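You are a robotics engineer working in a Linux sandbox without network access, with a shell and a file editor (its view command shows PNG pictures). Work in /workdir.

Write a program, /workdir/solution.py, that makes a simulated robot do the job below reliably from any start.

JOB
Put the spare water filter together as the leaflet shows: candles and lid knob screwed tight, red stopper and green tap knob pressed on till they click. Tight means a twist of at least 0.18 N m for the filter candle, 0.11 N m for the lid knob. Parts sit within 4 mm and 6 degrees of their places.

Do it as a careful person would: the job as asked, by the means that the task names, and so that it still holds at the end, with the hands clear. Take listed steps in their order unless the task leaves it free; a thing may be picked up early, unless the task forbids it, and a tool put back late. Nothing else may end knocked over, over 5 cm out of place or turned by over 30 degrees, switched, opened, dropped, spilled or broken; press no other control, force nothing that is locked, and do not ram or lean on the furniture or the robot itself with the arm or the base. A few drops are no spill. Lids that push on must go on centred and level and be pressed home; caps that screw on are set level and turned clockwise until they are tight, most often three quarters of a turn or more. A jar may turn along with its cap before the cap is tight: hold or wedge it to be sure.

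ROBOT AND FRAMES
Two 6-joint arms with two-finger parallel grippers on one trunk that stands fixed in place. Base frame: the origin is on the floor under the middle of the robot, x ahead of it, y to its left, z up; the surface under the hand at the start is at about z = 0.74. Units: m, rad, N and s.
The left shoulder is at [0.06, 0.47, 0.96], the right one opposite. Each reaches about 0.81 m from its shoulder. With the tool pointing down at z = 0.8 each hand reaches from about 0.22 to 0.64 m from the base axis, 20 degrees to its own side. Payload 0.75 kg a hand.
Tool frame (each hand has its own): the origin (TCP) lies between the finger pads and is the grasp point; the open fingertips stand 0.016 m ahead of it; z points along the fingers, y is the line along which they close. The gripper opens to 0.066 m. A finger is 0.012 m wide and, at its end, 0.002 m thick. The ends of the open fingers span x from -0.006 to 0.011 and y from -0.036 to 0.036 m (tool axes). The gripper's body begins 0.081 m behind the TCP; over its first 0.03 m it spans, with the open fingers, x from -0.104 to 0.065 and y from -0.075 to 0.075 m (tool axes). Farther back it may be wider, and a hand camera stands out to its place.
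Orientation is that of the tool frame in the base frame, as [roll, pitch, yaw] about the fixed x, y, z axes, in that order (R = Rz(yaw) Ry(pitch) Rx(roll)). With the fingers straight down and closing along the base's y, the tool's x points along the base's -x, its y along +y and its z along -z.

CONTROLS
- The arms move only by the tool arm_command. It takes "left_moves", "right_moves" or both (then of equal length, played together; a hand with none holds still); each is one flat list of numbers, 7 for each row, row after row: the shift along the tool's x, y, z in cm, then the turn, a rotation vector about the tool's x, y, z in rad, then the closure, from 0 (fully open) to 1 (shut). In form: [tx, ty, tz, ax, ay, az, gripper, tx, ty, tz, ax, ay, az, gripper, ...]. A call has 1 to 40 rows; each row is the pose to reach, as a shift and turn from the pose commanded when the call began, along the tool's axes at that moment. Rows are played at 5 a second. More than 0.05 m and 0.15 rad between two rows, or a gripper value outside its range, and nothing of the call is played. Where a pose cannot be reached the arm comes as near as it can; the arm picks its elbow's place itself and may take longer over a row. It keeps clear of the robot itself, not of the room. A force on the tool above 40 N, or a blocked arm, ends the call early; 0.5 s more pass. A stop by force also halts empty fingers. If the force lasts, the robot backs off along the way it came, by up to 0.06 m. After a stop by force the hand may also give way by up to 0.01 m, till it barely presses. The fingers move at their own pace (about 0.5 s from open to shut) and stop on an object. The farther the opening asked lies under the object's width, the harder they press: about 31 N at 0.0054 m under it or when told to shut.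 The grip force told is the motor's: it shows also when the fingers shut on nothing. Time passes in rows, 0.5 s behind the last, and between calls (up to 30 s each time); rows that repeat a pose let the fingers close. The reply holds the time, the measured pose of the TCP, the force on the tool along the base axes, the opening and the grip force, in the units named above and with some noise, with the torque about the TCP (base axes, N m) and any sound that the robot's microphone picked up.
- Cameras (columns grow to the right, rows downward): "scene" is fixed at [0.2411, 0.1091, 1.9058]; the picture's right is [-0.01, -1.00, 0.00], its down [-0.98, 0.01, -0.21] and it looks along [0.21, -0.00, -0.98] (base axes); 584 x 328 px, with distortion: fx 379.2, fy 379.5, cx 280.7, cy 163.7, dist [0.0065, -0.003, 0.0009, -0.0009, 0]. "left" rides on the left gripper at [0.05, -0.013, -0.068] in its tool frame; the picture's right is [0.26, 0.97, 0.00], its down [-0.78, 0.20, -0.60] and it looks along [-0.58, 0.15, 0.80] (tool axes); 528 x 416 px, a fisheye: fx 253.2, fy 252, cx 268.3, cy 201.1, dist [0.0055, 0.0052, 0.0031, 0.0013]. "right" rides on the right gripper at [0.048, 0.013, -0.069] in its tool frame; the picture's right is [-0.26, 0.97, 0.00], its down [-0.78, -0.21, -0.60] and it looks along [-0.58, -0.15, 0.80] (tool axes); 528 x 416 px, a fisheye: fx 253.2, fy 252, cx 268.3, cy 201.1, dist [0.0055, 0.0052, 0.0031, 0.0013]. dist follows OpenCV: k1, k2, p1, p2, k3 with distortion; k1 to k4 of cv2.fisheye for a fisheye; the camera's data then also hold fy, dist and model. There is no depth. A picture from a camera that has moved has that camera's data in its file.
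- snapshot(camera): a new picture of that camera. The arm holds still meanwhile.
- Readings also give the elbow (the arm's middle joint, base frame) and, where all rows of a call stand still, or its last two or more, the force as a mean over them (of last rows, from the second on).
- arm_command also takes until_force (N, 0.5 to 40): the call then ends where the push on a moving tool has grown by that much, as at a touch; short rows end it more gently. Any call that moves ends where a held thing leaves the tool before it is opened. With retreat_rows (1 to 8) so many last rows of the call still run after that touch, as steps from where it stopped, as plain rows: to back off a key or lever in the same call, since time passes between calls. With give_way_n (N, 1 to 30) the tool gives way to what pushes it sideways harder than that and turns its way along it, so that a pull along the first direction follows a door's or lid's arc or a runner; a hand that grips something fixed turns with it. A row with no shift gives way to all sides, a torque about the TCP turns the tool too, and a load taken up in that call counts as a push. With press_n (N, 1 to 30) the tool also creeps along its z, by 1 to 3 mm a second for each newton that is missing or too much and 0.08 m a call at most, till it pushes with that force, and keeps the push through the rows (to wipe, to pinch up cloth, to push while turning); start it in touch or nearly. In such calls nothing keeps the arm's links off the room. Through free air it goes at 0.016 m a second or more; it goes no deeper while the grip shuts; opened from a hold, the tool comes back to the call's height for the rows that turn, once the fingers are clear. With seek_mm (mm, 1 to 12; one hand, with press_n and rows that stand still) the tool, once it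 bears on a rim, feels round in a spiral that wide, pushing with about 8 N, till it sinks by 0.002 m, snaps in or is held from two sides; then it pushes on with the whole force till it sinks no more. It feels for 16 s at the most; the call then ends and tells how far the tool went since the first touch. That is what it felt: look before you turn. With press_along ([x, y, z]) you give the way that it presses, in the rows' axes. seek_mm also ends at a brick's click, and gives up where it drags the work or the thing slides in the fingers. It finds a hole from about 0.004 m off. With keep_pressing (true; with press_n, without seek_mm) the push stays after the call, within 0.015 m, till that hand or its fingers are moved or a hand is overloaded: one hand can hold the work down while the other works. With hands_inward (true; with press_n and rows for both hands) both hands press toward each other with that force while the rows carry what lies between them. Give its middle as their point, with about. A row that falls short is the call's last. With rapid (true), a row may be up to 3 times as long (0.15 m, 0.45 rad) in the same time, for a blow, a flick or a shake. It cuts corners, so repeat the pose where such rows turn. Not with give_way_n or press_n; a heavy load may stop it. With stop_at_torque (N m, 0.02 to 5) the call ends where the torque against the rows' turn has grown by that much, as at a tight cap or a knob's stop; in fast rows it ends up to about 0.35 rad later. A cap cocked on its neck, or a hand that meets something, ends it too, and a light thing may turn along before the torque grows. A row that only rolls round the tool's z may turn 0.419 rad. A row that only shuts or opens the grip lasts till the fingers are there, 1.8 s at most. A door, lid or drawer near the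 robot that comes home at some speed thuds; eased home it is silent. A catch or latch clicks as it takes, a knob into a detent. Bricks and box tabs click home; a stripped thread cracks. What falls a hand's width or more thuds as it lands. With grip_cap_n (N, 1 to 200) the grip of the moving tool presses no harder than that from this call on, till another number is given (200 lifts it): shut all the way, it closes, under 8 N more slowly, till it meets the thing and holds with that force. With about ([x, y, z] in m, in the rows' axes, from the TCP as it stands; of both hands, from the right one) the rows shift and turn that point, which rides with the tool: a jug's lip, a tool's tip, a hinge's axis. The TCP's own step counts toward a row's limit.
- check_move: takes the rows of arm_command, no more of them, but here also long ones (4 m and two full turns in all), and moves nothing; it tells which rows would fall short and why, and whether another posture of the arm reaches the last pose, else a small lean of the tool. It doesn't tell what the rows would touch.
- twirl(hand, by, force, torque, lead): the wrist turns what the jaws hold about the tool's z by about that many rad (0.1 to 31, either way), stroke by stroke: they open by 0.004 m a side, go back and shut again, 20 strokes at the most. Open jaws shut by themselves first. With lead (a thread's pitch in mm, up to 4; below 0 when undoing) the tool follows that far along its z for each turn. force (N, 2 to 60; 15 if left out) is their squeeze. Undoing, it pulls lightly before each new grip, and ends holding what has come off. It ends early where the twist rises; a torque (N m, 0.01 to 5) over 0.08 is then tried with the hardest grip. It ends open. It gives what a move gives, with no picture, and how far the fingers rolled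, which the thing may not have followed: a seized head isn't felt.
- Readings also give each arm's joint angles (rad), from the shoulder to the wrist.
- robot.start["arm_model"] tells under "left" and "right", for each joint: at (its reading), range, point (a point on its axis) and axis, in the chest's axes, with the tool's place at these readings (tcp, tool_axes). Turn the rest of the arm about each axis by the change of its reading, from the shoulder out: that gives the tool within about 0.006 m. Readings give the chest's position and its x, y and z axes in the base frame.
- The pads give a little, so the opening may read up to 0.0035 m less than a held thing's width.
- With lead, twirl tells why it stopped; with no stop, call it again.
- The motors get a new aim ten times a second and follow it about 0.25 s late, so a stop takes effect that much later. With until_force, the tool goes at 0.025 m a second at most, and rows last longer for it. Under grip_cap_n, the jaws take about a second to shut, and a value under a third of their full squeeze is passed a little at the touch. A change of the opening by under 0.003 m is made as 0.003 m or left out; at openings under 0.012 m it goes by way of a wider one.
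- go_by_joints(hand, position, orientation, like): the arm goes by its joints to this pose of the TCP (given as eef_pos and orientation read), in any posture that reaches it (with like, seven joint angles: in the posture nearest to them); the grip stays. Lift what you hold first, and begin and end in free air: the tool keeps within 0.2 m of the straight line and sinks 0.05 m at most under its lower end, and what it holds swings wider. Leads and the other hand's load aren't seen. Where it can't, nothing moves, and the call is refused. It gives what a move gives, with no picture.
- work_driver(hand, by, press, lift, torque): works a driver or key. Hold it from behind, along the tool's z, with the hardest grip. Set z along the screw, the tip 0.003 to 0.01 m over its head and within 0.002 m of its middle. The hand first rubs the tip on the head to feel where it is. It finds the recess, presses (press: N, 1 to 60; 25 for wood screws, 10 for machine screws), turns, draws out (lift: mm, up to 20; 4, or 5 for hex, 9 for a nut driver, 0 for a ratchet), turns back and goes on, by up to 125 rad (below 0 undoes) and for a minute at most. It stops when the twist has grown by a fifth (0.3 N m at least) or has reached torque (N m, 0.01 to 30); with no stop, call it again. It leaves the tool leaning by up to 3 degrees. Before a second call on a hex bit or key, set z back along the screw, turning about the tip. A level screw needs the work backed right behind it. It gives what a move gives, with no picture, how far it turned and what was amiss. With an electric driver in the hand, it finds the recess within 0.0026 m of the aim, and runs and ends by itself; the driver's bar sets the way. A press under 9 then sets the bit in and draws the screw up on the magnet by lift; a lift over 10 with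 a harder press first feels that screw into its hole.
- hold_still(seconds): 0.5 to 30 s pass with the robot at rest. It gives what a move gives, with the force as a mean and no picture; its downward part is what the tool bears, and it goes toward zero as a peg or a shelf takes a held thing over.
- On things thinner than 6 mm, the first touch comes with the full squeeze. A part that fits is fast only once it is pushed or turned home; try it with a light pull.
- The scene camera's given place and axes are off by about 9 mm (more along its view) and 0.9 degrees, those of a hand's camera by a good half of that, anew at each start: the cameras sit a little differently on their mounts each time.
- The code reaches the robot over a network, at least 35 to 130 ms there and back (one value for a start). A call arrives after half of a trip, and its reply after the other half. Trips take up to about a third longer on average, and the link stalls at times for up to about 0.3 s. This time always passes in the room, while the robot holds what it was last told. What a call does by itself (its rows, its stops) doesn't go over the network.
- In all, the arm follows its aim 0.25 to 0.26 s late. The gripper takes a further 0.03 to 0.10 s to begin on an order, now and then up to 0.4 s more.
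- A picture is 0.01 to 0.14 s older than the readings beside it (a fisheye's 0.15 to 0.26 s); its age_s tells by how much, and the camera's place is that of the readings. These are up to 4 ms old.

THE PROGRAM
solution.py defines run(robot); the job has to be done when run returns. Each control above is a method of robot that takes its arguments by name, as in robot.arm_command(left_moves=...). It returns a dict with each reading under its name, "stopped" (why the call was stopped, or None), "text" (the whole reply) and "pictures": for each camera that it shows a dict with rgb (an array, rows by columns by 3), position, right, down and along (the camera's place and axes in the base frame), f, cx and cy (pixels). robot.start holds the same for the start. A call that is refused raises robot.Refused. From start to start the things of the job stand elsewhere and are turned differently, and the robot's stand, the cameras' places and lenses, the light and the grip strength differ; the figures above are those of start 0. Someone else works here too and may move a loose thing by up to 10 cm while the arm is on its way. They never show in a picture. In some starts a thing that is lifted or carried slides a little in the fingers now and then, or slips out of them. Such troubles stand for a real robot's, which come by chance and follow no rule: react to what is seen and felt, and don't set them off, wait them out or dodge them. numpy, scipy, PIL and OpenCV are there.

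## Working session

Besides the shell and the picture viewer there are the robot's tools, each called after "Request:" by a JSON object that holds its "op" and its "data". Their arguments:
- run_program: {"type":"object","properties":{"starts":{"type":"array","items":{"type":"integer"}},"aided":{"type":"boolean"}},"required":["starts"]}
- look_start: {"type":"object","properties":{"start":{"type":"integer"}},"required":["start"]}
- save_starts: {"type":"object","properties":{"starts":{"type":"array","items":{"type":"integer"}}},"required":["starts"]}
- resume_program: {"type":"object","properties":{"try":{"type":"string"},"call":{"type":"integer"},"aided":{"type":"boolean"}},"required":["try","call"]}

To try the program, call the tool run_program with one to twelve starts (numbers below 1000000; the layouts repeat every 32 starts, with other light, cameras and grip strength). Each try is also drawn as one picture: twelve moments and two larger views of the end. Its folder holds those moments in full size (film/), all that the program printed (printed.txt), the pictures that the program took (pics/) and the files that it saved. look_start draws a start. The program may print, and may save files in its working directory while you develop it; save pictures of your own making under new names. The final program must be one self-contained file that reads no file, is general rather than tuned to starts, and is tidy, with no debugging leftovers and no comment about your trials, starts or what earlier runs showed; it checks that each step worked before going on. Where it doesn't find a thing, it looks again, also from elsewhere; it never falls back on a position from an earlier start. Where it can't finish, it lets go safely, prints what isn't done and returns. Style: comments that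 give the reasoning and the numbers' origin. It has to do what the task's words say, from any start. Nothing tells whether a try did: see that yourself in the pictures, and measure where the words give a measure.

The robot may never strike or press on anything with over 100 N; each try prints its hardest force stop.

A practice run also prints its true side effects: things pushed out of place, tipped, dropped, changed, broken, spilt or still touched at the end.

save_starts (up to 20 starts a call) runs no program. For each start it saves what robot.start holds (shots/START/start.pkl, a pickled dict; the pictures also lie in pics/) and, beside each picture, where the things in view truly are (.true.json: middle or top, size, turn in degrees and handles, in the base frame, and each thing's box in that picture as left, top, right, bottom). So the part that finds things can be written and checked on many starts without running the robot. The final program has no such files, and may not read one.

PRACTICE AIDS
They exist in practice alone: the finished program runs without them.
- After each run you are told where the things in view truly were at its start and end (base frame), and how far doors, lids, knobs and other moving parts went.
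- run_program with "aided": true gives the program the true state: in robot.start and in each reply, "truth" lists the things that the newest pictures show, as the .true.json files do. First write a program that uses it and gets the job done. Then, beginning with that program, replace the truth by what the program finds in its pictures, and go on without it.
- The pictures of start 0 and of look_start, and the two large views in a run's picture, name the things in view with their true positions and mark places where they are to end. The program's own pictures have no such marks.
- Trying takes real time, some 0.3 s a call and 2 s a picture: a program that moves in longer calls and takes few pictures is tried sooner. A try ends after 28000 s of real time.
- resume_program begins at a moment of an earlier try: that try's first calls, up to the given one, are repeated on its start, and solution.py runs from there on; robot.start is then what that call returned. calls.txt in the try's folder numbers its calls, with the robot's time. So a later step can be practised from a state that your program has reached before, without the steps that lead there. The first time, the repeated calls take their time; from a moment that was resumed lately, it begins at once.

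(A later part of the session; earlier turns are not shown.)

```bash
cd /workdir && cat src/d_vision.py
```

```text
# ----------------------------------------------------------------------------
# Seeing. A thing is found by its colour, then its model's outline is fitted to the edges in the pictures.
# ----------------------------------------------------------------------------

def over(value, level, width):
    return np.clip(0.5 + 0.5 * (value - level) / width, 0, 1)


def every(*tests):
    return np.minimum.reduce(tests)


# Colours in u = log(red/green), v = log(blue/green) and l = mean log brightness, which shading leaves much alone.
# Each camera's cast is taken out by bringing the table's wood to WOOD.
WOOD = np.array([0.17, -0.31, 4.62])
COLOURS = {
    "sky": lambda u, v, l: every(over(v, 0.0, 0.06), over(-u, 0.08, 0.05), over(-v, -0.45, 0.08), over(l, 3.9, 0.2)),
    "blue": lambda u, v, l: every(over(v, 0.25, 0.2), over(v - u, 0.6, 0.2)),
    "wood": lambda u, v, l: every(over(u - v, 0.36, 0.06), over(-u, -0.32, 0.05), over(l, 3.6, 0.2)),
    "cream": lambda u, v, l: every(over(v - u, -0.34, 0.07), over(u - v, 0.06, 0.07), over(l, 3.7, 0.2)),
    "white": lambda u, v, l: every(over(v - u, -0.25, 0.1), over(l, 4.1, 0.2), over(u, -0.12, 0.05)),
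    "candle": lambda u, v, l: np.maximum(COLOURS["white"](u, v, l + 0.4), COLOURS["blue"](u, v, l)),
    "black": lambda u, v, l: every(over(-l, -4.15, 0.2), over(v, -0.26, 0.08), over(-v, -0.3, 0.08), over(-u, -0.4, 0.1)),
    # The lid knob is glossy: its top has a grey sheen and its side mirrors the table.
    "gloss": lambda u, v, l: every(over(u, -0.13, 0.05), np.maximum(over(-l, -4.1, 0.2), COLOURS["finger"](u, v, l - 0.15))),
    "hole": lambda u, v, l: every(over(-l, -4.2, 0.3), over(-v, -0.1, 0.1)),
    "finger": lambda u, v, l: every(over(-l, -4.6, 0.2), over(v, -0.16, 0.08), over(u, -0.2, 0.06), over(-v, -0.25, 0.08)),
    "red": lambda u, v, l: over(u + v / 2, 0.38, 0.15),
    "brass": lambda u, v, l: over(-v, 0.3, 0.15),
    "green": lambda u, v, l: every(over(-u, 0.15, 0.2), over(-v, 0.2, 0.1)),
}


def sample(image, pixels):
    """An image's values at these pixels. Images are kept as bytes or words to save memory, and read as 0 to 1."""
    flat = np.ascontiguousarray(pixels.reshape(-1, pixels.shape[-2], 2), np.float32)
    values = cv2.remap(image, flat, None, cv2.INTER_LINEAR, borderMode=cv2.BORDER_REPLICATE)
    return values.reshape(pixels.shape[:-1] + image.shape[2:]) / np.float32(np.iinfo(image.dtype).max)


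def log_colour(rgb):
    """The logarithm of colours from 0 to 1, in grey levels; the 6 levels added keep the grain in the dark down."""
    return np.log(255 * rgb + 6)


class View:
    """A hand camera's picture, with the posture in which it was taken."""

    def __init__(self, arm, picture):
        self.arm, self.lens, self.opening = arm, picture, arm.width
        u, _, vt = np.linalg.svd(np.stack([picture["right"], picture["down"], picture["along"]], 1))
        self.q = arm.ideal_ik(pose(picture["position"], u @ vt) @ inv(GIVEN_MOUNT[arm.side]))
        self.rgb = cv2.GaussianBlur(picture["rgb"] * np.uint16(257), (0, 0), 0.7)
        u, v, l = self.tones(np.zeros(3))
        wood = (u - v > 0.35) & (l > 3.8) & (u > 0.05) & (u < 0.35)
        if wood.sum() > 15000:
            arm.cast = np.array([np.median(channel[wood]) for channel in (u, v, l)]) - WOOD
        self.cast = arm.cast
        self.likeness = {}
        self.nudge = np.eye(4)
        self.mask_fingers()

    @property
    def camera(self):
        return self.nudge @ self.arm.fk(self.q) @ self.arm.mount

    def seen_from(self, thing):
        """A thing's pose in the camera's frame."""
        return inv(self.arm.mount if thing.arm is self.arm else self.camera) @ thing.T

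    def tones(self, cast):
        red, green, blue = cv2.split(log_colour(self.rgb / np.float32(65535)))
        return [tone - np.float32(c) for tone, c in zip((red - green, blue - green, (red + green + blue) / 3), cast)]

    def like(self, colour):
        if colour not in self.likeness:
            self.likeness[colour] = (255 * COLOURS[colour](*self.tones(self.cast))).astype(np.uint8)
        return self.likeness[colour]

    def project(self, points):
        """Camera frame to pixels, by OpenCV's fisheye model."""
        lens, k = self.lens, self.lens["dist"]
        r = np.hypot(points[..., 0], points[..., 1]) + 1e-12
        t = np.minimum(np.arctan2(r, points[..., 2]), 1.5)
        s = t * t
        scale = t * (1 + s * (k[0] + s * (k[1] + s * (k[2] + s * k[3])))) / r
        return np.stack([lens["f"] * scale * points[..., 0] + lens["cx"],
                         lens["fy"] * scale * points[..., 1] + lens["cy"]], -1)

    def mask_fingers(self):
        """Masks: `fingers`, `lit` for the inside of the lens's circle, and `usable` for what is lit and clear of the fingers."""
        mask = np.zeros(self.rgb.shape[:2], np.uint8)
        corners = finger_corners(self.opening, 2)
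        rings = np.stack([corners, (corners + np.roll(corners, -1, 2)) / 2], 3).reshape(2, -1, 8, 3)
        for finger in np.round(16 * self.project(apply(inv(self.arm.mount), rings))).astype(np.int32):
            for a, b in zip(finger, finger[1:]):
                for k in range(8):
                    cv2.fillConvexPoly(mask, cv2.convexHull(np.array([a[k], a[k - 1], b[k], b[k - 1]])), 255, 8, 4)
        self.lit = cv2.circle(0 * mask, (round(self.lens["cx"]), round(self.lens["cy"])), 267, 255, -1)
        self.lit[:4] = self.lit[-4:] = self.lit[:, :4] = self.lit[:, -4:] = 0
        self.fingers = mask
        self.usable = self.lit & ~cv2.dilate(mask, np.ones((7, 7), np.uint8))

    def open_ground(self, world):
        """`usable` without what the tall things cover."""
        mask = self.usable.copy()
        for thing in world:
            if thing.kind in (CROCK, CHAMBER) and thing.arm is None:
                points = apply(self.seen_from(thing), thing.kind.solids[0].skin(15 * MM))
                if points[:, 2].min() > 0:
                    cv2.fillConvexPoly(mask, cv2.convexHull(self.project(points).astype(np.int32)), 0)
        return mask

    def outline(self, thing, others):
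        """The visible stretches of a thing's marks, and of the parts that are fast on it: (colour, points, outward
        directions) in the camera's frame."""
        T = self.seen_from(thing)
        middle = apply(T, thing.kind.middle)
        size = np.arcsin(min(1, thing.kind.reach / norm(middle)))
        if angle_between(middle, UP) > 1.05 + size:
            return []
        covers = [(inv(T), thing.kind)]
        for other in others:
            if other is not thing and other.arm in (None, self.arm):
                U = self.seen_from(other)
                there = apply(U, other.kind.middle)
                if (norm(there) - other.kind.reach < norm(middle) + thing.kind.reach
                        and angle_between(there, middle) < size + np.arcsin(min(1, other.kind.reach / norm(there)))):
                    covers.append((inv(U), other.kind))
        stretches = [stretch for part in others if part.fast and part.carrier is thing for stretch in self.outline(part, others)]
        for mark in thing.marks:
            points, outward = mark.outline(inv(T)[:3, 3], max(1.5 * MM, 0.018 * norm(middle)))
            points, outward = apply(T, points), outward @ T[:3, :3].T
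            clear = points + 0.8 * MM * (outward - unit(points))
            seen = np.ones(len(points), bool)
            for back, kind in covers:
                for solid in kind.solids:
                    seen[seen] = ~solid.hides(apply(back, clear[seen]), back[:3, 3])
            if seen.sum() > 2:
                stretches.append((mark.colour, points[seen], outward[seen]))
        return stretches

    def finger_outline(self):
        """The same for the fingers' own edges, which show where the camera sits on the hand."""
        corners = apply(inv(self.arm.mount), finger_corners(self.opening, 4)[:, :21])
        points = ((corners[:, 1:] + corners[:, :-1]) / 2).reshape(-1, 3)
        normal = unit(np.cross(np.diff(corners, axis=1).reshape(-1, 3), points))
        ahead, behind = (sample(self.fingers, self.project(points + s * normal * norm(points)[:, None]))
                         for s in (0.01, -0.01))
        rim = abs(ahead - behind) > 0.9
        return [("finger", points[rim], (normal * np.sign(behind - ahead)[:, None])[rim])]

    def edges(self, colour, points, outward, reach):
        """Search across the outline, `reach` pixels either way, for where the colour ends.

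        Returns how far out (pixels) the edge lies, how a point's shift changes that, and which points are in sight and
        which of those have an edge."""
        pixels = self.project(points)
        slopes = np.stack([(self.project(points + 1e-6 * e) - pixels) / 1e-6 for e in np.eye(3)], 2)
        along = np.einsum("nij,nj->ni", slopes, np.cross(unit(points), outward))
        normal = unit(along[:, ::-1] * [1, -1])
        normal *= np.sign(np.einsum("ni,nij,nj->n", normal, slopes, outward))[:, None]
        steps = np.arange(-reach - 4, reach + 4.01, 0.5)
        line = pixels[:, None] + steps[:, None] * normal[:, None]
        total = np.cumsum(np.c_[np.zeros(len(line)), sample(self.like(colour), line)], 1)
        j = np.arange(8, len(steps) - 8)
        drop = (total[:, j] - total[:, j - 6] - total[:, j + 7] + total[:, j + 1]) / 6
        if reach < 6:
            # Stains, shade and odd backgrounds defeat the colour test, so close by any sharp change counts for half.
            log = log_colour(sample(self.rgb, line))
            drop = np.maximum(drop, 0) + 0.5 * np.minimum(norm(log[:, j - 3] - log[:, j + 3]) / 0.5, 1)
        best = np.argmax(drop * (1 - 0.3 * (steps[j] / reach) ** 2), 1)
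        rows = np.arange(len(line))
        # The colour test says which edge it is; the steepest change of the raw colour says where exactly.
        profile = sample(self.rgb, line[rows[:, None], j[best][:, None] + np.arange(-8, 9)])
        shade = np.einsum("nkc,nc->nk", profile, profile[:, 2:5].mean(1) - profile[:, 12:15].mean(1))
        slope = np.maximum(shade[:, 2:-4] - shade[:, 4:-2], 0)
        slope = np.maximum(slope - 0.5 * slope.max(1, keepdims=True), 0)
        offset = steps[j[best]] + 0.5 * (slope @ np.arange(-5, 6)) / (slope.sum(1) + 1e-11)
        usable = self.lit if colour == "finger" else self.usable
        in_sight = sample(usable, pixels) > 0.99
        found = in_sight & (drop[rows, best] > 0.4) & (sample(usable, pixels + offset[:, None] * normal) > 0.99)
        return offset, np.einsum("ni,nij->nj", normal, slopes), in_sight, found

    def equations(self, stretches, reach):
        """Weighted normal equations for a small motion (in the camera's frame) that takes an outline to its edges."""
        H, g, counts = np.zeros((6, 6)), np.zeros(6), np.zeros(2)
        for colour, points, outward in stretches:
            offset, slope, in_sight, found = self.edges(colour, points, outward, reach)
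            J = np.c_[slope, np.cross(points, slope)]
            # Neighbouring edge points err alike (facets, shading), so each counts as good to 1.2 pixels only.
            scale = max(0.8, reach / 4)
            weight = found / (1 + (offset / scale) ** 2) / (1.5 * scale) ** 2
            H += J.T @ (J * weight[:, None])
            g += J.T @ (weight * offset)
            counts += in_sight.sum(), (found & (abs(offset) < 2)).sum()
        return H, g, counts


def carry(T):
    """The 6x6 matrix that takes a small motion from the frame T into the frame in which T is given."""
    R, p = T[:3, :3], T[:3, 3]
    return np.block([[R, np.cross(p, R.T).T], [np.zeros((3, 3)), R]])


# How far things may lie from where they are expected (standard deviations of shift and turn).
ON_TABLE = np.array([0.03, 0.03, 0.3 * MM, 0.002, 0.002, 0.5])
# How far an arm's joint offsets, base and camera mount lie from the ideal (the task's figures for readings and
# cameras), and how far a single posture lies from what these explain.
ARM_SPREAD = np.r_[0.015, 0.015, 0.015, 0.05, 0.05, 0.05, millimetres(9, 3, 3), [0.005] * 3, millimetres(3, 3, 5.5),
                   [0.006] * 3]
POSTURE_SPREAD = np.r_[[0.3 * MM] * 3, [0.0012] * 3]


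def adjust(views, spreads, world, reaches, arms=()):
    """Least squares for the poses of the things in `spreads`, and for the calibration of `arms`, over all views.

    `spreads` maps each thing to its freedom: along and about the axes of the base frame (of the tool, if it is held),
    at its middle. Returns for each thing how many outline points are in sight and how many of them lie on an edge."""
    things = list(spreads)
    prior = np.concatenate([spreads[t] for t in things] + [POSTURE_SPREAD] * len(views) + [ARM_SPREAD] * len(arms))
    slot = {item: slice(6 * k, 6 * k + 6) for k, item in enumerate(things + list(views))}
    slot.update({arm: slice(6 * len(slot) + 18 * k, 6 * len(slot) + 18 * k + 18) for k, arm in enumerate(arms)})
    x = np.zeros(len(prior))
    for arm in arms:
        x[slot[arm]] = np.r_[arm.offsets, untwist(shift(*-arm.shoulder) @ arm.base @ shift(*arm.shoulder)),
                             untwist(inv(GIVEN_MOUNT[arm.side]) @ arm.mount)]
    first = {thing: (thing.T, shift(*thing.middle)) for thing in things}
    for view in views:
        view.nudge = np.eye(4)
    for reach in reaches:
        H, g = np.diag(prior ** -2.0), -x / prior**2
        counts = {thing: np.zeros(2) for thing in things}
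        for view in views:
            arm, camera = view.arm, view.camera
            # How the parameters move what the camera sees: by its mount (all), and by the arm (what isn't in the hand).
            by_mount, by_arm = np.zeros((2, 6, len(x)))
            by_arm[:, slot[view]] = -carry(inv(camera) @ shift(*camera[:3, 3]))
            if arm in arms:
                joints = zip(arm.chain(view.q + arm.offsets), (5, 4, 4, 5, 4, 5), (arm.sign, 1, 1, arm.sign, 1, arm.sign))
                turns = np.array([sign * carry(inv(camera) @ arm.base @ T)[:, axis] for T, axis, sign in joints]).T
                by_arm[:, slot[arm]][:, :12] = -np.c_[turns, carry(inv(camera) @ shift(*arm.shoulder))]
                by_mount[:, slot[arm]][:, 12:] = -np.eye(6)
                h, b, _ = view.equations(view.finger_outline(), reach)
                share = 2 / len(views)  # the fingers look the same in every view
                H += share * by_mount.T @ h @ by_mount
                g += share * by_mount.T @ b
            for thing in things:
                h, b, count = view.equations(view.outline(thing, world), reach)
                if count[0]:
                    A = by_mount + (by_arm if thing.arm is None else 0)
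                    A[:, slot[thing]] = carry(inv(camera if thing.arm is None else arm.mount) @ shift(*thing.middle))
                    H += A.T @ h @ A
                    g += A.T @ b
                    counts[thing] += count
        x += np.linalg.solve(H, g)
        for thing, (T, centre) in first.items():
            thing.T = centre @ twist(x[slot[thing]]) @ inv(centre) @ T
        for arm in arms:
            values = x[slot[arm]]
            arm.offsets = values[:6].copy()
            arm.base = shift(*arm.shoulder) @ twist(values[6:12]) @ shift(*-arm.shoulder)
            arm.mount = GIVEN_MOUNT[arm.side] @ twist(values[12:])
        for view in views:
            centre = shift(*(view.arm.fk(view.q) @ view.arm.mount)[:3, 3])
            view.nudge = centre @ twist(x[slot[view]]) @ inv(centre)
            if arms:
                view.mask_fingers()
    return counts


def match(views, thing, world, span=0.0, step=MM):
    """Shift a thing over the table to where its colour best fills its outline and ends there. Returns that score, which
    is about 0.7 for a thing in plain sight and 0 for none, and notes on the thing how many outline points are in sight."""
    line = np.arange(-round(span / step), round(span / step) + 1) * step
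    shifts = np.stack(np.meshgrid(line, line, [0]), -1).reshape(-1, 3)
    total, weight = np.zeros((2, len(shifts)))
    for view in views:
        moves = shifts @ view.camera[:3, :3]
        for colour, points, outward in view.outline(thing, world):
            # Samples on both sides of the outline, out to a step or to 3 pixels.
            depth = np.array([-1, -0.5, 0.5, 1])[:, None, None] * max(step, 0.012 * norm(points[0]))
            pixels = view.project(points + depth * outward + moves[:, None, None])
            like, usable = sample(view.like(colour), pixels), sample(view.usable, pixels).min(1)
            inside, outside = like[:, :2].mean(1), like[:, 2:].mean(1)
            total += (usable * (inside - np.minimum(outside, inside + 0.3))).sum(1)
            weight += usable.sum(1)
    scores = total / (weight + 10 + 0.1 * weight.max())
    thing.T, thing.in_sight = shift(*shifts[scores.argmax()]) @ thing.T, weight[scores.argmax()]
    return scores.max()


def find_turn(views, thing, world):
    """Turn a round thing till its keys lie on their colour. A white tap over a grey floor shows little by colour, so
    the present turn is tried too, and the turn is kept that puts most of the keys' outline on edges."""
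    kind, scores, tries = thing.kind, [], []
    turns, thing.marks = thing.T @ spin("z", np.arange(0, 360, 6) * DEG), kind.keys
    for thing.T in turns:
        scores.append(match(views, thing, world, step=2.5 * MM) * thing.in_sight)
    summits = [k for k in np.argsort(scores)[::-1] if scores[k] >= max(scores[k - 1], scores[(k + 1) % len(scores)])]
    for thing.T in turns[summits[:3] + [0]]:
        thing.marks = kind.marks + kind.keys
        adjust(views, {thing: ON_TABLE}, world, (8, 5, 3, 2))
        thing.marks = kind.keys
        in_sight, on_edge = sum(view.equations(view.outline(thing, world), 2)[2] for view in views)
        tries.append((on_edge + (match(views, thing, world) - 0.5) * in_sight, thing.T))
    thing.T, thing.marks = max(tries, key=lambda pair: pair[0])[1], kind.marks + kind.keys


# The ground within the arms' reach, at the table's height, in cells of 4 mm.
CELL = 4 * MM
CELLS = np.stack(np.meshgrid(np.arange(0.1, 0.95, CELL), np.arange(-0.8, 0.8, CELL), [TABLE], indexing="ij"), -1)[:, :, 0]


def colour_map(views, colour, height, world=()):
    """For each cell, how much of the colour the views show at that height over it; near views count more."""
    total, weight = np.zeros((2,) + CELLS.shape[:2], np.float32)
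    for view in views:
        points = apply(inv(view.camera), CELLS + height * UP)
        pixels = view.project(points)
        w = sample(view.open_ground(world), pixels) * (0.25 / norm(points)) ** 2
        total += w * sample(view.like(colour), pixels)
        weight += w
    return total / (weight + 0.1)


def table_top(views):
    """For each cell, how far it lies inside the table's edge: that of the hull of the largest stretch of wood."""
    wood = cv2.morphologyEx((colour_map(views, "wood", 0) > 0.5).astype(np.uint8), cv2.MORPH_OPEN, np.ones((3, 3)))
    outlines = cv2.findContours(wood, cv2.RETR_EXTERNAL, cv2.CHAIN_APPROX_SIMPLE)[0]
    if not outlines:
        raise Trouble("the table is not to be seen")
    top = cv2.fillConvexPoly(0 * wood, cv2.convexHull(max(outlines, key=cv2.contourArea)), 1)
    return CELL * cv2.distanceTransform(np.pad(top, 1), cv2.DIST_L2, 5)[1:-1, 1:-1]


def blobs(values, radius):
    """A map that is high where a patch about that wide stands out from its surroundings."""
    size = radius / CELL
    return cv2.GaussianBlur(values, (0, 0), size / 2) - 0.7 * cv2.GaussianBlur(values, (0, 0), 2 * size)


def peaks(values, apart, count):
    """The cells with the highest values, at least `apart` from each other."""
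    values, found = values.copy(), []
    while len(found) < count and values.max() > 0.03:
        found.append(CELLS[np.unravel_index(values.argmax(), values.shape)])
        values[norm(CELLS - found[-1]) < apart] = 0
    return found


def nearest(views, place, count=8):
    """The views that have a place in sight from closest by."""
    def distance(view):
        point = apply(inv(view.camera), place)
        return norm(point) * (3 - 2 * sample(view.usable, view.project(point[None]))[0])
    return sorted(views, key=distance)[:count]


def search(views, kind, world, allowed, count=5, fit=True):
    """The likeliest places on the allowed cells for a thing of this kind, as (score, thing), the best first."""
    found = []
    for rest in kind.rests:
        middle = apply(rest, kind.middle * UP)
        height, radius = (kind.height, 6 * MM) if kind is HOLDER else (middle[2], min(kind.radius, 0.1))
        cells = (CELLS + max(height, 8 * MM) * UP).reshape(-1, 3)
        free = np.all([allowed.ravel()] + [other.distance(cells) > MM for other in world if other.arm is None], 0)
        values = blobs(colour_map(views, kind.marks[0].colour, height, world), radius) * free.reshape(allowed.shape)
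        yaws = np.arange(0, 360, 30) * DEG if rest[2, 2] < 0.9 else [0]
        if kind is LEAFLET:
            yaws = np.arange(-130, -49, 10) * DEG
        if kind is HOLDER:
            values, turned = holes_in_line(values)
        for cell in peaks(values, 1.5 * radius, count):
            if kind is HOLDER:
                yaws = turned.flat[norm(CELLS - cell).argmin()] + np.array([0, np.pi])
            close = nearest(views, cell)
            tries = [Thing(kind, shift(*cell) @ spin("z", yaw) @ shift(*-middle[:2]) @ rest) for yaw in yaws]
            scores = [match(close, thing, world, radius, radius / 5) for thing in tries]
            for k in np.argsort(scores)[::-1][:3]:
                if fit:
                    adjust(close, {tries[k]: ON_TABLE}, world, (12, 12, 6, 3) if kind.reach > 0.07 else (5, 4, 3))
                found.append((match(close, tries[k], world) if fit else scores[k], tries[k]))
    return sorted(found, key=lambda pair: -pair[0])


def holes_in_line(values):
    """From a map of dark spots: for each cell, how well it is the middle one of the holder's three, and along what."""
    values = np.maximum(values, 0)
    wide = cv2.dilate(values, np.ones((3, 3)))
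    yaws = np.arange(0, 180, 3) * DEG
    steps = np.round(np.c_[np.cos(yaws), np.sin(yaws)] * HOLDER_HOLES[2][0, 3] / CELL).astype(int)
    fits = np.array([np.cbrt(values * np.roll(wide, step, (0, 1)) * np.roll(wide, -step, (0, 1))) for step in steps])
    return fits.max(0), yaws[fits.argmax(0)]


def share_out(views, kinds, world, allowed, fit=True):
    """Find one thing for each entry of `kinds` and add it to the world. Where kinds look alike, a place goes to the
    one that fits it best. Returns the kinds that were not found."""
    wanted = list(kinds)
    found = [pair for kind in dict.fromkeys(kinds) for pair in search(views, kind, world, allowed, fit=fit)]
    for score, thing in sorted(found, key=lambda pair: -pair[0]):
        if thing.kind in wanted and score > 0.15 and not any(overlap(thing, other) for other in world):
            wanted.remove(thing.kind)
            world.append(thing)
    return wanted


def overlap(thing, other):
    """Whether two things that look alike are so close that they can only be one and the same."""
    alike = any({thing.kind, other.kind} <= group for group in ({SEAL, LID_KNOB}, {CANDLE, CARTRIDGE}, {COLLAR, LID, CHAMBER}))
    return alike and other.arm is None and norm(thing.middle - other.middle) < thing.kind.radius + 5 * MM


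def first_sight(views, arms):
    """Calibrate the arms and find all things in the survey's views. Returns the things, the kinds that are missing,
    and the table's map."""
    world, missing = [], []
    # The three big blue parts are plain to see even through uncalibrated arms, so they come first.
    table = table_top(views)
    for kinds in ([COLLAR, LID], [CHAMBER]):
        missing += share_out(views, kinds, world, table > 10 * MM, fit=False)
        adjust(views, dict.fromkeys(world, ON_TABLE), world, (30, 30, 20, 20, 12, 8, 5, 3), arms)
    table = table_top(views)
    missing += share_out(views, [CROCK, LEAFLET], world, table > 10 * MM)
    for crock in [thing for thing in world if thing.kind is CROCK]:
        find_turn(nearest(views, crock.middle), crock, world)
    for kinds in ([CANDLE, CANDLE, CARTRIDGE, TAP_KNOB, STOPPER], [SEAL, SEAL, LID_KNOB], [HOLDER]):
        missing += share_out(views, kinds, world, table > 10 * MM)
    adjust(views, {thing: ON_TABLE for thing in world if thing.kind is not LEAFLET}, world, (4, 3, 2), arms)
    return world, missing, table
```

```bash
cd /workdir && cat src/e_plan.py
```

```text
# ----------------------------------------------------------------------------
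# Planning: grasps, resting places, routes and the building site
# ----------------------------------------------------------------------------

# The gripper's body in the tool frame (rail, motor, camera, wrist), and the middle line of the forearm.
BODY = np.vstack([Block((-28, -75, -105), (28, 75, -78)).skin(12 * MM),
                  Block((-118, -25, -135), (-28, 25, -92)).skin(15 * MM),
                  Block((44, -36, -97), (66, 36, -68)).skin(12 * MM), cylinder(40, -220, -135).skin(18 * MM)])
BODY_CORNERS = BODY[ConvexHull(BODY).vertices]
FOREARM_LINE, FOREARM_RADIUS = np.linspace(0.1, FOREARM, 6)[:, None] * UP, 0.04
# The plate on which the arms stand ends here, toward the table and upward.
PLATE_FRONT, PLATE_TOP = 0.18, 0.84
FAR = 0.07  # beyond this a gap is simply wide
TIP_ROOM = 1 * MM  # kept between the fingertips and the table
PARK = np.array([-0.1, -0.55, 1.9, 0, 1.75, 0])
TURNS = spin("z", np.arange(0, 360, 15) * DEG)
LEANS = np.r_[0, np.outer([5, 10, 20, 30, 35, 40, 45, 50, 60, 75, 90], [1, -1]).ravel()] * DEG
STACK = Kind("filter", [cylinder(81, 0, 245)])  # the room that the finished filter takes
HOP = 3.0  # the cost of setting a thing down and taking it anew, in units of Arm.strain


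class Hold:
    """How a kind of thing is held, in mm: the point `pad` (tool x, z) goes to this radius and height on the thing,
    which is `width` thick there, and the fingers open by `play` more. The hand may lean about the line of closing;
    when seating, by `lean` degrees at most. That line is level, or slants by `slant` degrees at most. The hand comes
    from the thing's top end, or from its foot if `end` is 180."""

    def __init__(self, radius, height, width, pad, lean=0, play=22, slant=8, end=0):
        self.width, self.lean, self.slant = width * MM, lean * DEG, slant * DEG
        self.opening = min(self.width + play * MM, FULL_OPENING)
        self.release = min(self.width + 10 * MM, FULL_OPENING)
        # The full squeeze comes 5.4 mm under the width, and the pads give by 3.5 mm; under 12 mm the jaws simply shut.
        self.squeeze = self.width - 10 * MM if width > 22 else 0
        sides = shift(y=np.unique([-radius, radius]) * MM, z=height * MM) @ spin("x", end * DEG)
        points = (TURNS[:, None] @ sides).reshape(-1, 4, 4)
        # Tool poses in the thing's frame, by lean and by direction.
        self.grasps = points @ (spin("y", np.pi - LEANS) @ shift(-pad[0] * MM, 0, -pad[1] * MM))[:, None]


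# Parts that are screwed lie on the tool's axis (pad x = 0) and are held without lean, so that the wrist can turn them;
# the candle by the fingertips, so that the fingers turn clear of the chamber's rim. A seal stays round if held by its wall.
HOLDS = {CROCK: Hold(75, 108, 6, (3, 4), 45), TAP_KNOB: Hold(0, 11, 23, (3, 8), 20),
         CARTRIDGE: Hold(0, 62, 44, (3, 5), 20), COLLAR: Hold(73.5, 14, 14.5, (3, 9), 30),
         CHAMBER: Hold(74, 84, 4, (3, 4), 30), STOPPER: Hold(0, 32, 14, (3, 10), 20), SEAL: Hold(14, 8, 9, (4.3, 14.5), 20, 14),
         CANDLE: Hold(0, 66, 34.5, (0, 11)), LID: Hold(0, 28, 22.5, (3, 11), 30), LID_KNOB: Hold(0, 11, 31, (0, 10))}
# Shallow holds with little play, which only serve to bring a thing out of a tight or far spot.
PINCHES = {TAP_KNOB: [Hold(0, 14, 23, (4, 14), play=12)], LID_KNOB: [Hold(0, 15, 31, (4, 14), play=12)],
           CARTRIDGE: [Hold(0, 66, 44, (4, 12), play=12)], SEAL: [Hold(0, 6, 33, (4, 13), play=15)],
           STOPPER: [Hold(0, height, 14, (4, 13), play=10, slant=31, end=end) for height in (18, 27, 36) for end in (0, 180)],
           CANDLE: [Hold(0, height, 35, (4, 12), play=12, slant=46, end=end) for height in (14, 40, 66) for end in (0, 180)]}


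def finger_points(opening):
    """Points along the fingers' edges. Touches on the table put the tips 3 mm beyond where the camera sees them end."""
    corners = finger_corners(opening, 3)
    corners[:, 0, :, 2] += 3 * MM
    return corners.reshape(-1, 3)


def hand_points(opening):
    return np.vstack([finger_points(opening), BODY])


def lean_of(T):
    return np.arccos(np.clip(-T[..., 2, 2], -1, 1))


def off_table(T, opening):
    """Tool poses, raised as far as it takes to keep the fingertips off the table."""
    lowest = apply(T, finger_points(opening).reshape(2, -1, 3)[:, :28].reshape(-1, 3))[..., 2].min(-1)
    return shift(z=np.maximum(TABLE + TIP_ROOM - lowest, 0)) @ T


def gaps(points, things):
    """How far each point is from the things and from the robot's plate."""
    flat = points.reshape(-1, 3)
    gap = np.minimum(np.maximum(flat[:, 0] - PLATE_FRONT, flat[:, 2] - PLATE_TOP), FAR)
    for thing in things:
        offset = flat - thing.middle
        near = np.flatnonzero(np.einsum("ni,ni->n", offset, offset) < (thing.kind.reach + FAR) ** 2)
        if len(near):
            gap[near] = np.minimum(gap[near], thing.distance(flat[near]))
    return gap.reshape(points.shape[:-1])


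def arm_gaps(arm, q, riding, things):
    """For each posture the gaps of the points that ride with the tool, and of the forearm; then the lowest height."""
    chain = arm.chain(q + arm.offsets)
    points, forearm = apply(arm.base @ chain[-1], riding), apply(arm.base @ chain[2], FOREARM_LINE)
    to_trunk = np.maximum(norm((points - arm.shoulder)[..., :2]) - 0.1, points[..., 2] - arm.shoulder[2] - 0.05)
    return (np.c_[np.minimum(gaps(points, things), to_trunk), gaps(forearm, things) - FOREARM_RADIUS],
            points[..., 2].min(1) - TABLE)


def reach_cost(arm, T, hold):
    """How good tool poses are for an arm. It must also reach 3 cm higher, keep its body off the table and not lean so
    far that the camera looks over the work; and it had best point straight down."""
    cost = np.full(T.shape[:-2], np.inf)
    ok = (abs(T[..., 2, 1]) < np.sin(hold.slant)) & (T[..., 2, 0] > -0.75)
    ok[ok] = apply(T[ok], BODY_CORNERS)[..., 2].min(-1) > TABLE + 0.008
    T = T[ok]
    cost[ok] = (np.maximum(arm.strain(arm.ik(T)), arm.strain(arm.ik(shift(z=0.03) @ T)))
                + (lean_of(T) / (30 * DEG)) ** 2)
    return cost


def pose_cost(arm, T, hold, opening, things, slack=0.0):
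    """reach_cost, plus a cost for all that comes within 1 cm of the hand, there or on the last 3 cm down. The
    gripper's body is known less exactly than the fingers, so it counts as 5 mm larger."""
    cost = reach_cost(arm, T, hold)
    for height in (0, 0.03):
        ok = np.isfinite(cost)
        if ok.any():
            gap, _ = arm_gaps(arm, arm.ik(shift(z=height) @ T[ok]), hand_points(opening), things)
            gap[:, -len(BODY) - len(FOREARM_LINE):] -= 5 * MM
            cost[ok] += np.where(gap.min(1) > 0.5 * MM - slack, 0.15 * (np.maximum(1 - gap / 0.01, 0) ** 3).sum(1), np.inf)
    return cost


def footprint(points):
    """The cells under the hull of these points."""
    cells = np.round((points[:, :2] - CELLS[0, 0, :2]) / CELL)[:, ::-1].astype(np.int32)
    return cv2.fillConvexPoly(np.zeros(CELLS.shape[:2], np.uint8), cv2.convexHull(cells), 1)


def room_beside(taken):
    return CELL * cv2.distanceTransform((taken == 0).astype(np.uint8), cv2.DIST_L2, 5)


def cell_of(place):
    index = np.round((place[..., :2] - CELLS[0, 0, :2]) / CELL).astype(int)
    return tuple(np.moveaxis(np.clip(index, 0, np.array(CELLS.shape[:2]) - 1), -1, 0))


class Seat:
    """Where a thing belongs: a pose in its carrier's frame (or the base frame). If keyed, its turn matters too."""

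    def __init__(self, carrier, offset, keyed=False):
        self.carrier, self.offset, self.keyed = carrier, offset, keyed

    @property
    def T(self):
        return self.offset if self.carrier is None else self.carrier.T @ self.offset


class Move:
    """One pick and place: the cheapest of a hold's grasps (or of those given), and the seat or resting place that it leads to."""

    def __init__(self, thing, arm, hold, costs, target, grasps=None):
        self.thing, self.arm, self.hold, self.target, self.cost = thing, arm, hold, target, costs.min()
        self.grasp = (hold.grasps if grasps is None else grasps)[np.unravel_index(costs.argmin(), costs.shape)]

    @property
    def tool(self):
        return off_table(self.thing.T @ self.grasp, self.hold.opening)


def cheapest(moves):
    return min((move for move in moves if np.isfinite(move.cost)), key=lambda move: move.cost, default=None)


class Planner:
    def __init__(self, arms):
        self.arms, self.world, self.table = arms, [], None

    def standing(self, *without):
        return [thing for thing in self.world if thing.arm is None and thing not in without]

    def things(self, kind):
        return [thing for thing in self.world if thing.kind is kind]

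    def costs_at(self, arm, thing, hold, T, opening, without=None):
        """pose_cost of each grasp on the thing, were it to lie at T. The table must not keep the pads off the thing."""
        tools = off_table(T @ hold.grasps, opening)
        raised = (tools - T @ hold.grasps)[..., 2, 3]
        cost = pose_cost(arm, tools, hold, opening, self.standing(thing, without) + [Thing(thing.kind, T)])
        return np.where(raised < max(5.5 * MM, hold.width / 5 + MM), cost + (raised / (5 * MM)) ** 2, np.inf)

    def resting_places(self, thing):
        """Seats where a thing can be set down: free spots on the table, and the holder's free holes if it has a stud.
        Spots where it has rested before are left out, so that no plan goes round in a circle."""
        kind, others = thing.kind, self.standing(thing)
        rest = shift(*-apply(kind.rests[0], kind.middle)[:2]) @ kind.rests[0]
        upright = rest[2, 2] > 0.9
        taken = sum(footprint(apply(other.T, other.kind.skin)) for other in others)
        room = np.minimum(room_beside(taken), self.table + (0.01 if upright else -0.01)) - (kind.radius if upright else kind.reach)
        for spot in thing.rested:
            room[norm((CELLS - spot)[..., :2]) < 0.03] = 0
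        step = 5 if upright else 9
        # 3 cm of room lets the fingers in from any side; the big parts are taken by their tops and need less.
        cells = CELLS[::step, ::step][((room > (0.012 if kind.reach > 0.07 else 0.03)) & (CELLS[..., 0] < 0.62))[::step, ::step]]
        seats = [Seat(None, shift(*cell) @ turn @ rest) for cell in cells for turn in TURNS[::24 if upright else 3]]
        for holder in [] if upright else self.things(HOLDER):
            holes = [Seat(holder, hole @ shift(z=-kind.stud)) for hole in HOLDER_HOLES]
            seats += [hole for hole in holes if gaps(hole.T[:3, 3] + np.array([[0, 0, 0.03]]),
                                                     self.standing(thing, holder)).min() > 0.025]
        return seats

    def next_move(self, thing, seat=None, takers=(), keep_clear=None):
        """The first move on the cheapest way of a thing to its seat.

        One grasp does not always serve: a thing may have to change hands, or be stood up, so it may rest on the way.
        Without a seat, it is to end where one of the takers can take it and the map keep_clear allows it."""
        hold = HOLDS[thing.kind]
        pick = {arm: self.costs_at(arm, thing, hold, thing.T, hold.opening) for arm in self.arms}
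        finish = {arm: np.full(hold.grasps.shape[:2], np.inf) for arm in self.arms}
        if seat:
            fit = abs(LEANS) <= hold.lean + 1e-6
            for arm in self.arms:
                finish[arm][fit] = self.costs_at(arm, thing, hold, seat.T, hold.release)[fit]
            if not np.isfinite(list(finish.values())).any():
                return self.make_room(thing, seat.T, [hold])
        moves = [Move(thing, arm, hold, pick[arm] + (finish[arm] if seat and seat.keyed else finish[arm].min(1)[:, None]), seat)
                 for arm in self.arms]
        if min(move.cost for move in moves) > HOP + 1:
            moves += self.detours(thing, pick, finish, takers, keep_clear)
        return (cheapest(moves) or self.way_out(thing, norm(CELLS - thing.middle) - 0.06)
                or self.make_room(thing, thing.T, [hold] + PINCHES.get(thing.kind, [])))

    def detours(self, thing, pick, finish, takers, keep_clear):
        """Moves for next_move that lead by way of a resting place. A thing is round, so all that a grasp carries from
        one place to the next is its lean, and the cost from each place on comes out of a few rounds of minima."""
        hold, places = HOLDS[thing.kind], self.resting_places(thing)
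        if not places or not np.isfinite(list(pick.values())).any():
            return []
        poses = np.array([place.T for place in places])
        tools = poses[:, None, None] @ hold.grasps[:, ::1 if poses[0, 2, 2] < 0.9 else 3]
        detour = norm(poses[:, :2, 3] - thing.middle[:2])[:, None]
        cost = {arm: reach_cost(arm, tools, hold).min(2) + detour for arm in self.arms}
        stay = np.full(len(places), np.inf)
        if takers:
            allowed = keep_clear[cell_of(apply(poses, thing.kind.middle))] > thing.kind.reach + 0.015
            stay[allowed] = np.min([cost[arm][allowed].min(1) for arm in takers], 0)
        checked = np.zeros(len(places), bool)
        while True:
            onward = stay
            for _ in range(3):
                carried = {arm: np.minimum(finish[arm].min(1), HOP + (cost[arm] + onward[:, None]).min(0)) for arm in cost}
                onward = np.min([stay] + [(cost[arm] + carried[arm]).min(1) for arm in cost], 0)
            totals = [HOP + (pick[arm].min(1) + cost[arm]).min(1) + onward for arm in cost]
            side, k = np.unravel_index(np.argmin(totals), np.shape(totals))
            if checked[k] or not np.isfinite(totals[side][k]):
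                arm = self.arms[side]
                return [Move(thing, arm, hold, HOP + pick[arm] + cost[arm][k][:, None] + onward[k], places[k])]
            # So far that place was judged by reach alone; now its neighbours count too.
            checked[k] = True
            for arm in cost:
                cost[arm][k] = self.costs_at(arm, thing, hold, poses[k], hold.opening).min(1) + detour[k]
            if np.isfinite(stay[k]):
                stay[k] = min(cost[arm][k].min() for arm in takers)

    def way_out(self, thing, keep_clear):
        """A move, by any hold, to an open place where the thing is easy to take and the map keep_clear allows it."""
        proper = HOLDS[thing.kind]
        places = [place for place in self.resting_places(thing)
                  if not place.carrier and keep_clear[cell_of(apply(place.T, thing.kind.middle))] > thing.kind.reach + 0.015]
        if not places:
            return None
        poses = np.array([place.T for place in places])
        tools = poses[:, None, None] @ proper.grasps[np.isin(abs(LEANS), (0, 90 * DEG)), ::3]
        crowding = np.maximum(1 - gaps(poses[:, :3, 3] + 0.02 * UP, self.standing(thing)) / FAR, 0)
        moves = []
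        for arm in self.arms:
            ease = reach_cost(arm, tools, proper).min((1, 2)) + 3 * norm(poses[:, :3, 3] - thing.middle) + crowding
            for hold in [proper] + PINCHES.get(thing.kind, []):
                pick = self.costs_at(arm, thing, hold, thing.T, hold.opening) + (hold is not proper)
                if np.isfinite(pick).any():
                    rough = ease + (pick.min(1) + reach_cost(arm, poses[:, None, None] @ hold.grasps[:, ::3], hold).min(2)).min(1)
                    for k in np.argsort(rough)[:8]:
                        put = self.costs_at(arm, thing, hold, poses[k], hold.opening).min(1)
                        moves.append(Move(thing, arm, hold, pick + put[:, None] + ease[k], places[k]))
        return cheapest(moves)

    def make_room(self, thing, T, holds):
        """A move that takes away what keeps the hands from a thing at T; if no single thing does, the nearest one."""
        spot = apply(T, thing.kind.middle)
        loose = [other for other in self.standing(thing) if other.kind in HOLDS and other.kind is not CROCK and not other.fitted]
        loose.sort(key=lambda other: norm(other.middle - spot) - other.kind.reach)
        for other in loose[:4]:
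            best = cheapest(Move(Thing(thing.kind, T), arm, hold, self.costs_at(arm, thing, hold, T, hold.opening, other), None)
                            for arm in self.arms for hold in holds)
            move = best and self.way_out(other, room_beside(footprint(apply(best.tool, hand_points(best.hold.opening)))))
            if move:
                return move
        move = loose and norm(loose[0].middle - spot) < 0.15 and self.way_out(loose[0], norm(CELLS - spot) - 0.08)
        if not move:
            raise Trouble(f"no way was found to take the {thing.name} where it has to go")
        return move

    def seating_turn(self, arm, seat):
        """The seat, turned about its axis as suits the arm and its present hold best, or None if no turn does. The hold
        is a few millimetres off the planned one, so the margins of the plan may be used up here."""
        thing = arm.held
        turns = np.eye(4)[None] if seat.keyed else spin("z", np.arange(0, 360, 5) * DEG)
        tools = seat.T @ turns @ inv(thing.T)
        cost = pose_cost(arm, tools, thing.hold, thing.hold.release, self.standing(), 4 * MM)
        if not np.isfinite(cost.min()):
            return None
        if thing.kind in (CANDLE, LID_KNOB) and seat.carrier and seat.carrier.fitted:
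            cost += 0.3 * arm.sign * np.nan_to_num(arm.ik(tools)[:, 5])  # room for a long first stroke of screwing
        return Seat(seat.carrier, seat.offset @ turns[cost.argmin()], seat.keyed)

    def place_aside(self, arm):
        """The nearest resting place that suits the present hold on a thing."""
        thing, places = arm.held, self.resting_places(arm.held)
        poses = np.array([place.T for place in places]).reshape(-1, 1, 4, 4)
        cost = reach_cost(arm, poses @ TURNS @ inv(thing.T), thing.hold).min(1) + 3 * norm(poses[:, 0, :3, 3] - arm.tool[:3, 3])
        for k in np.argsort(cost)[:20]:
            if self.seating_turn(arm, places[k]):
                return places[k]
        raise Trouble(f"there is no place to put the {thing.name} down")

    def column(self, arm, T):
        """Postures from T upward in steps of 2.5 cm; where reach runs out, the hand leans away from the shoulder."""
        outward = np.arctan2(*(T[:2, 3] - arm.shoulder[:2])[::-1])
        leans = shift(*T[:3, 3]) @ spin("z", outward) @ spin("y", -np.arange(0, 50, 2.5) * DEG) @ spin("z", -outward)
        q = arm.ik(shift(z=np.arange(0, 0.23, 0.025))[:, None] @ leans @ shift(*-T[:3, 3]) @ T)
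        strain = arm.strain(q) + 0.1 * np.arange(len(leans))
        postures = [q[0, 0]]
        for level, costs in zip(q[1:], strain[1:]):
            if not np.isfinite(costs.min()) or abs(level[costs.argmin()] - postures[-1]).max() > 0.6:
                break
            postures.append(level[costs.argmin()])
        return np.array(postures)

    def route(self, arm, goal):
        """A way to the tool pose goal as three lines of postures: up, across and down."""
        things, riding = self.standing(), hand_points(arm.width)
        if arm.held:
            skin = arm.held.kind.skin
            riding = np.vstack([riding, apply(arm.held.T, skin[::len(skin) // 400 + 1])])

        def across(a, b):
            """The cost of a straight line of postures. It keeps 2 cm from things, as the arm trails and sags by about
            1 cm, and if long stays 11 cm over the table, above all that somebody may have moved unseen."""
            length = norm(np.diff(apply(arm.fk(np.linspace(a, b, 9)), BODY[::40]), axis=0)).max(1).sum()
            gap, height = arm_gaps(arm, np.linspace(a, b, int(length / 0.012) + 2), riding, things)
            need = min(0.02, 0.002 + length / 4)
            if min(gap.min(), height.min()) < need / 3:
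                return np.inf
            return length + 50 * max(need - gap.min(), 0) + 10 * max(min(0.11, length / 2) - height.min(), 0)

        ends = []
        for T in (arm.tool, goal):
            postures = self.column(arm, T)
            gap = arm_gaps(arm, postures, riding, things)[0].min(1)
            blocked = np.flatnonzero(gap < min(gap[0], 2 * MM) - 1.5 * MM)
            ends.append(postures[:blocked[0]] if len(blocked) else postures)
        up, down = ends
        best = (np.inf, 0, 0, [])
        for i, j in sorted(np.ndindex(len(up), len(down)), key=sum):
            if 0.025 * (i + j) + norm(arm.fk(up[i])[:3, 3] - arm.fk(down[j])[:3, 3]) < best[0] - 0.05:
                best = min(best, (0.025 * (i + j) + across(up[i], down[j]), i, j, []))
        if best[0] > 1.2:
            # No good straight line: try by way of a posture that is drawn in and high.
            for share, (shoulder, elbow, pitch) in ((s, p) for s in (0.5, 0, 1) for p in ((-0.5, 1.6, 1.6), (-0.7, 1.4, 1.7))):
                via = up[-1] + share * (down[-1] - up[-1])
                via[1:5] = shoulder, elbow, 0, pitch
                cost = 0.025 * (len(up) + len(down)) + across(up[-1], via) + across(via, down[-1])
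                if cost < best[0]:
                    best = (cost, len(up) - 1, len(down) - 1, [via])
        cost, i, j, via = best
        if not np.isfinite(cost):
            raise Mishap(f"the {arm.side} arm has no free way")
        return up[1:i + 1], np.array(via + [down[j]]), down[:j][::-1]

    def viewpoint(self, place, distance=0.13, arms=None, unlike=()):
        """An arm and a tool pose from which a place shows ahead of the fingers, from another side than `unlike` views."""
        leans = np.concatenate([np.eye(4)[None]] + [TURNS[::2] @ spin("y", a * DEG) for a in (15, 30, 45)])
        axes = (leans[:, None] @ spin("y", np.pi) @ TURNS[::2]).reshape(-1, 4, 4)
        tools = np.concatenate([shift(*place) @ axes @ shift(-0.02, 0, -distance - more) for more in (0, 0.06)])
        options = []
        for arm in arms or self.arms:
            q, eyes = arm.ik(tools), (tools @ arm.mount)[:, :3, 3]
            cost = (arm.strain(q) + (angle_between(eyes - place, UP) / (30 * DEG)) ** 2 + 8 * norm(eyes - place)
                    + 0.1 * abs(q - arm.q).sum(1) + 0.5 * (abs(arm.q - PARK).max() < 0.1))
            for view in unlike:
                cost += 4 * np.exp(-(angle_between(eyes - place, view.camera[:3, 3] - place) / (20 * DEG)) ** 2)
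            for k in np.argsort(np.nan_to_num(cost, nan=np.inf))[:40]:
                if np.isfinite(cost[k]):
                    gap, height = arm_gaps(arm, q[k][None], hand_points(FULL_OPENING), self.standing())
                    hidden = any(solid.hides(apply(inv(thing.T), place[None]), apply(inv(thing.T), eyes[k]))[0]
                                 for thing in self.standing() if thing.distance(place[None])[0] > 2 * MM
                                 for solid in thing.kind.solids)
                    if min(gap.min(), height[0] - 0.02) > 0.02:
                        options.append((cost[k] + 5 * hidden, arm, tools[k]))
        if not options:
            return None
        return min(options, key=lambda option: option[0])[1:]

    def in_the_way(self, crock, site):
        """The things that must move before the crock is drawn to the site, each with the arms that are to take it
        later and a map of where it may go: those on the crock's way, and those the finished filter would put out of reach."""
        room, stack = self.swept(crock, site), [Thing(STACK, shift(*site))]
        found = []
        for thing in self.standing(crock):
            if thing.kind in HOLDS and not thing.fitted:
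                hold = HOLDS[thing.kind]
                # The lid knob needs the right arm, which alone can point down over the site.
                takers = self.arms if thing.kind in (TAP_KNOB, CARTRIDGE, COLLAR, LID) else self.arms[1:]
                tools = off_table(thing.T @ hold.grasps, hold.opening)
                early = thing.kind in (TAP_KNOB, CARTRIDGE, COLLAR, CHAMBER)
                now = min(pose_cost(arm, tools, hold, hold.opening, []).min() for arm in self.arms)
                later = min(pose_cost(arm, tools, hold, hold.opening, [] if early else stack).min() for arm in takers)
                if room[footprint(apply(thing.T, thing.kind.skin)) > 0].min(initial=1) < 0.012 or later > now + 2:
                    aside = np.minimum(room, norm(CELLS - site) - 0.17)
                    found.append((thing, takers, aside * ((CELLS[..., 1] < site[1]) | (len(takers) > 1))))
        return sorted(found, key=lambda entry: entry[0].middle[1])  # from the right, which frees the middle for handing over

    def swept(self, crock, site):
        """For each cell, its distance from the ground over which the crock and its tap slide to the site."""
        taken = 0
        for solids in (crock.kind.solids[:1], TAP):
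            skin = apply(crock.T, np.vstack([solid.skin(20 * MM) for solid in solids]))
            taken = taken | footprint(np.vstack([skin, skin + site - crock.T[:3, 3] * [1, 1, 0] - TABLE * UP]))
        return room_beside(taken)

    def choose_site(self, crock):
        """Where to build. A hand that points down reaches 0.55 m at the height of the lid knob, and the sockets lie 3 cm
        off the middle, so the site should be within 0.49 m of the right shoulder, and then as near the left as can be."""
        peg = apply(crock.T, PEG[:3, 3]) - crock.T[:3, 3]
        right, left = (norm((CELLS - SHOULDER[side])[..., :2]) for side in ("right", "left"))
        cost = (np.maximum(right - 0.47, 0) / 0.025) ** 2 + (np.maximum(left - 0.57, 0) / 0.05) ** 2
        cost[(self.table < CROCK.radius + 5 * MM) | (CELLS[..., 0] < PLATE_FRONT + max(0.11, 0.045 - peg[0]))] = np.inf
        prints = {thing: footprint(apply(thing.T, thing.kind.skin)) > 0 for thing in self.standing(crock)}
        options = []
        for k in np.argsort(cost[::2, ::2], None)[:150]:
            site, total = CELLS[::2, ::2].reshape(-1, 3)[k], cost[::2, ::2].flat[k]
            room = self.swept(crock, site)
            for thing, cells in prints.items():
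                gap = room[cells].min(initial=1)
                if thing.kind in HOLDS:
                    total += (gap < 0.012) * (3 if thing.kind.reach > 0.07 else 1)
                else:
                    total += np.inf if gap < 0.008 else max(0.035 - gap, 0) / 0.01
            options.append((total, k))
        total, k = min(options)
        if not np.isfinite(total):
            raise Trouble("there is no room to build within the arms' reach")
        return CELLS[::2, ::2].reshape(-1, 3)[k]

    def drag_leg(self, crock, site):
        """The grasp (as a move) and the shift that bring the crock farthest toward the site. The grasp is on the
        leading side of the rim, so that the crock trails straight behind it."""
        way, hold = (site - crock.T[:3, 3]) * [1, 1, 0], HOLDS[CROCK]
        leading = hold.grasps[abs(LEANS) <= hold.lean + 1e-6]
        leading = leading[(abs(leading[..., 1, 1]) > 0.999) & (leading[..., 1, 3] > 0)]  # those on the +y side
        headings = np.arctan2(way[1], way[0]) - np.pi / 2 + np.array([0, 8, -8]) * DEG
        tools = (shift(*crock.T[:3, 3]) @ spin("z", headings)[:, None] @ leading).reshape(-1, 4, 4)
        shares, options = np.linspace(0, 1, 11), []
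        others = [thing for thing in self.standing() if thing.root is not crock]
        for arm in self.arms:
            cost = np.array([pose_cost(arm, shift(*way * share) @ tools, hold, hold.opening, others) for share in shares])
            cost += np.repeat([0, 0.5, 0.5], len(leading))
            worst = np.maximum.accumulate(cost) + 40 * norm(way) * (1 - shares[:, None]) + HOP * (shares[:, None] < 1)
            leg = way * shares[1 + worst[1:].min(1).argmin()]
            options.append((Move(crock, arm, hold, worst[1:].min(0), None, inv(crock.T) @ tools), leg))
        move, leg = min(options, key=lambda option: option[0].cost)
        if not np.isfinite(move.cost):
            raise Trouble("no arm can draw the crock nearer")
        return move, leg
```

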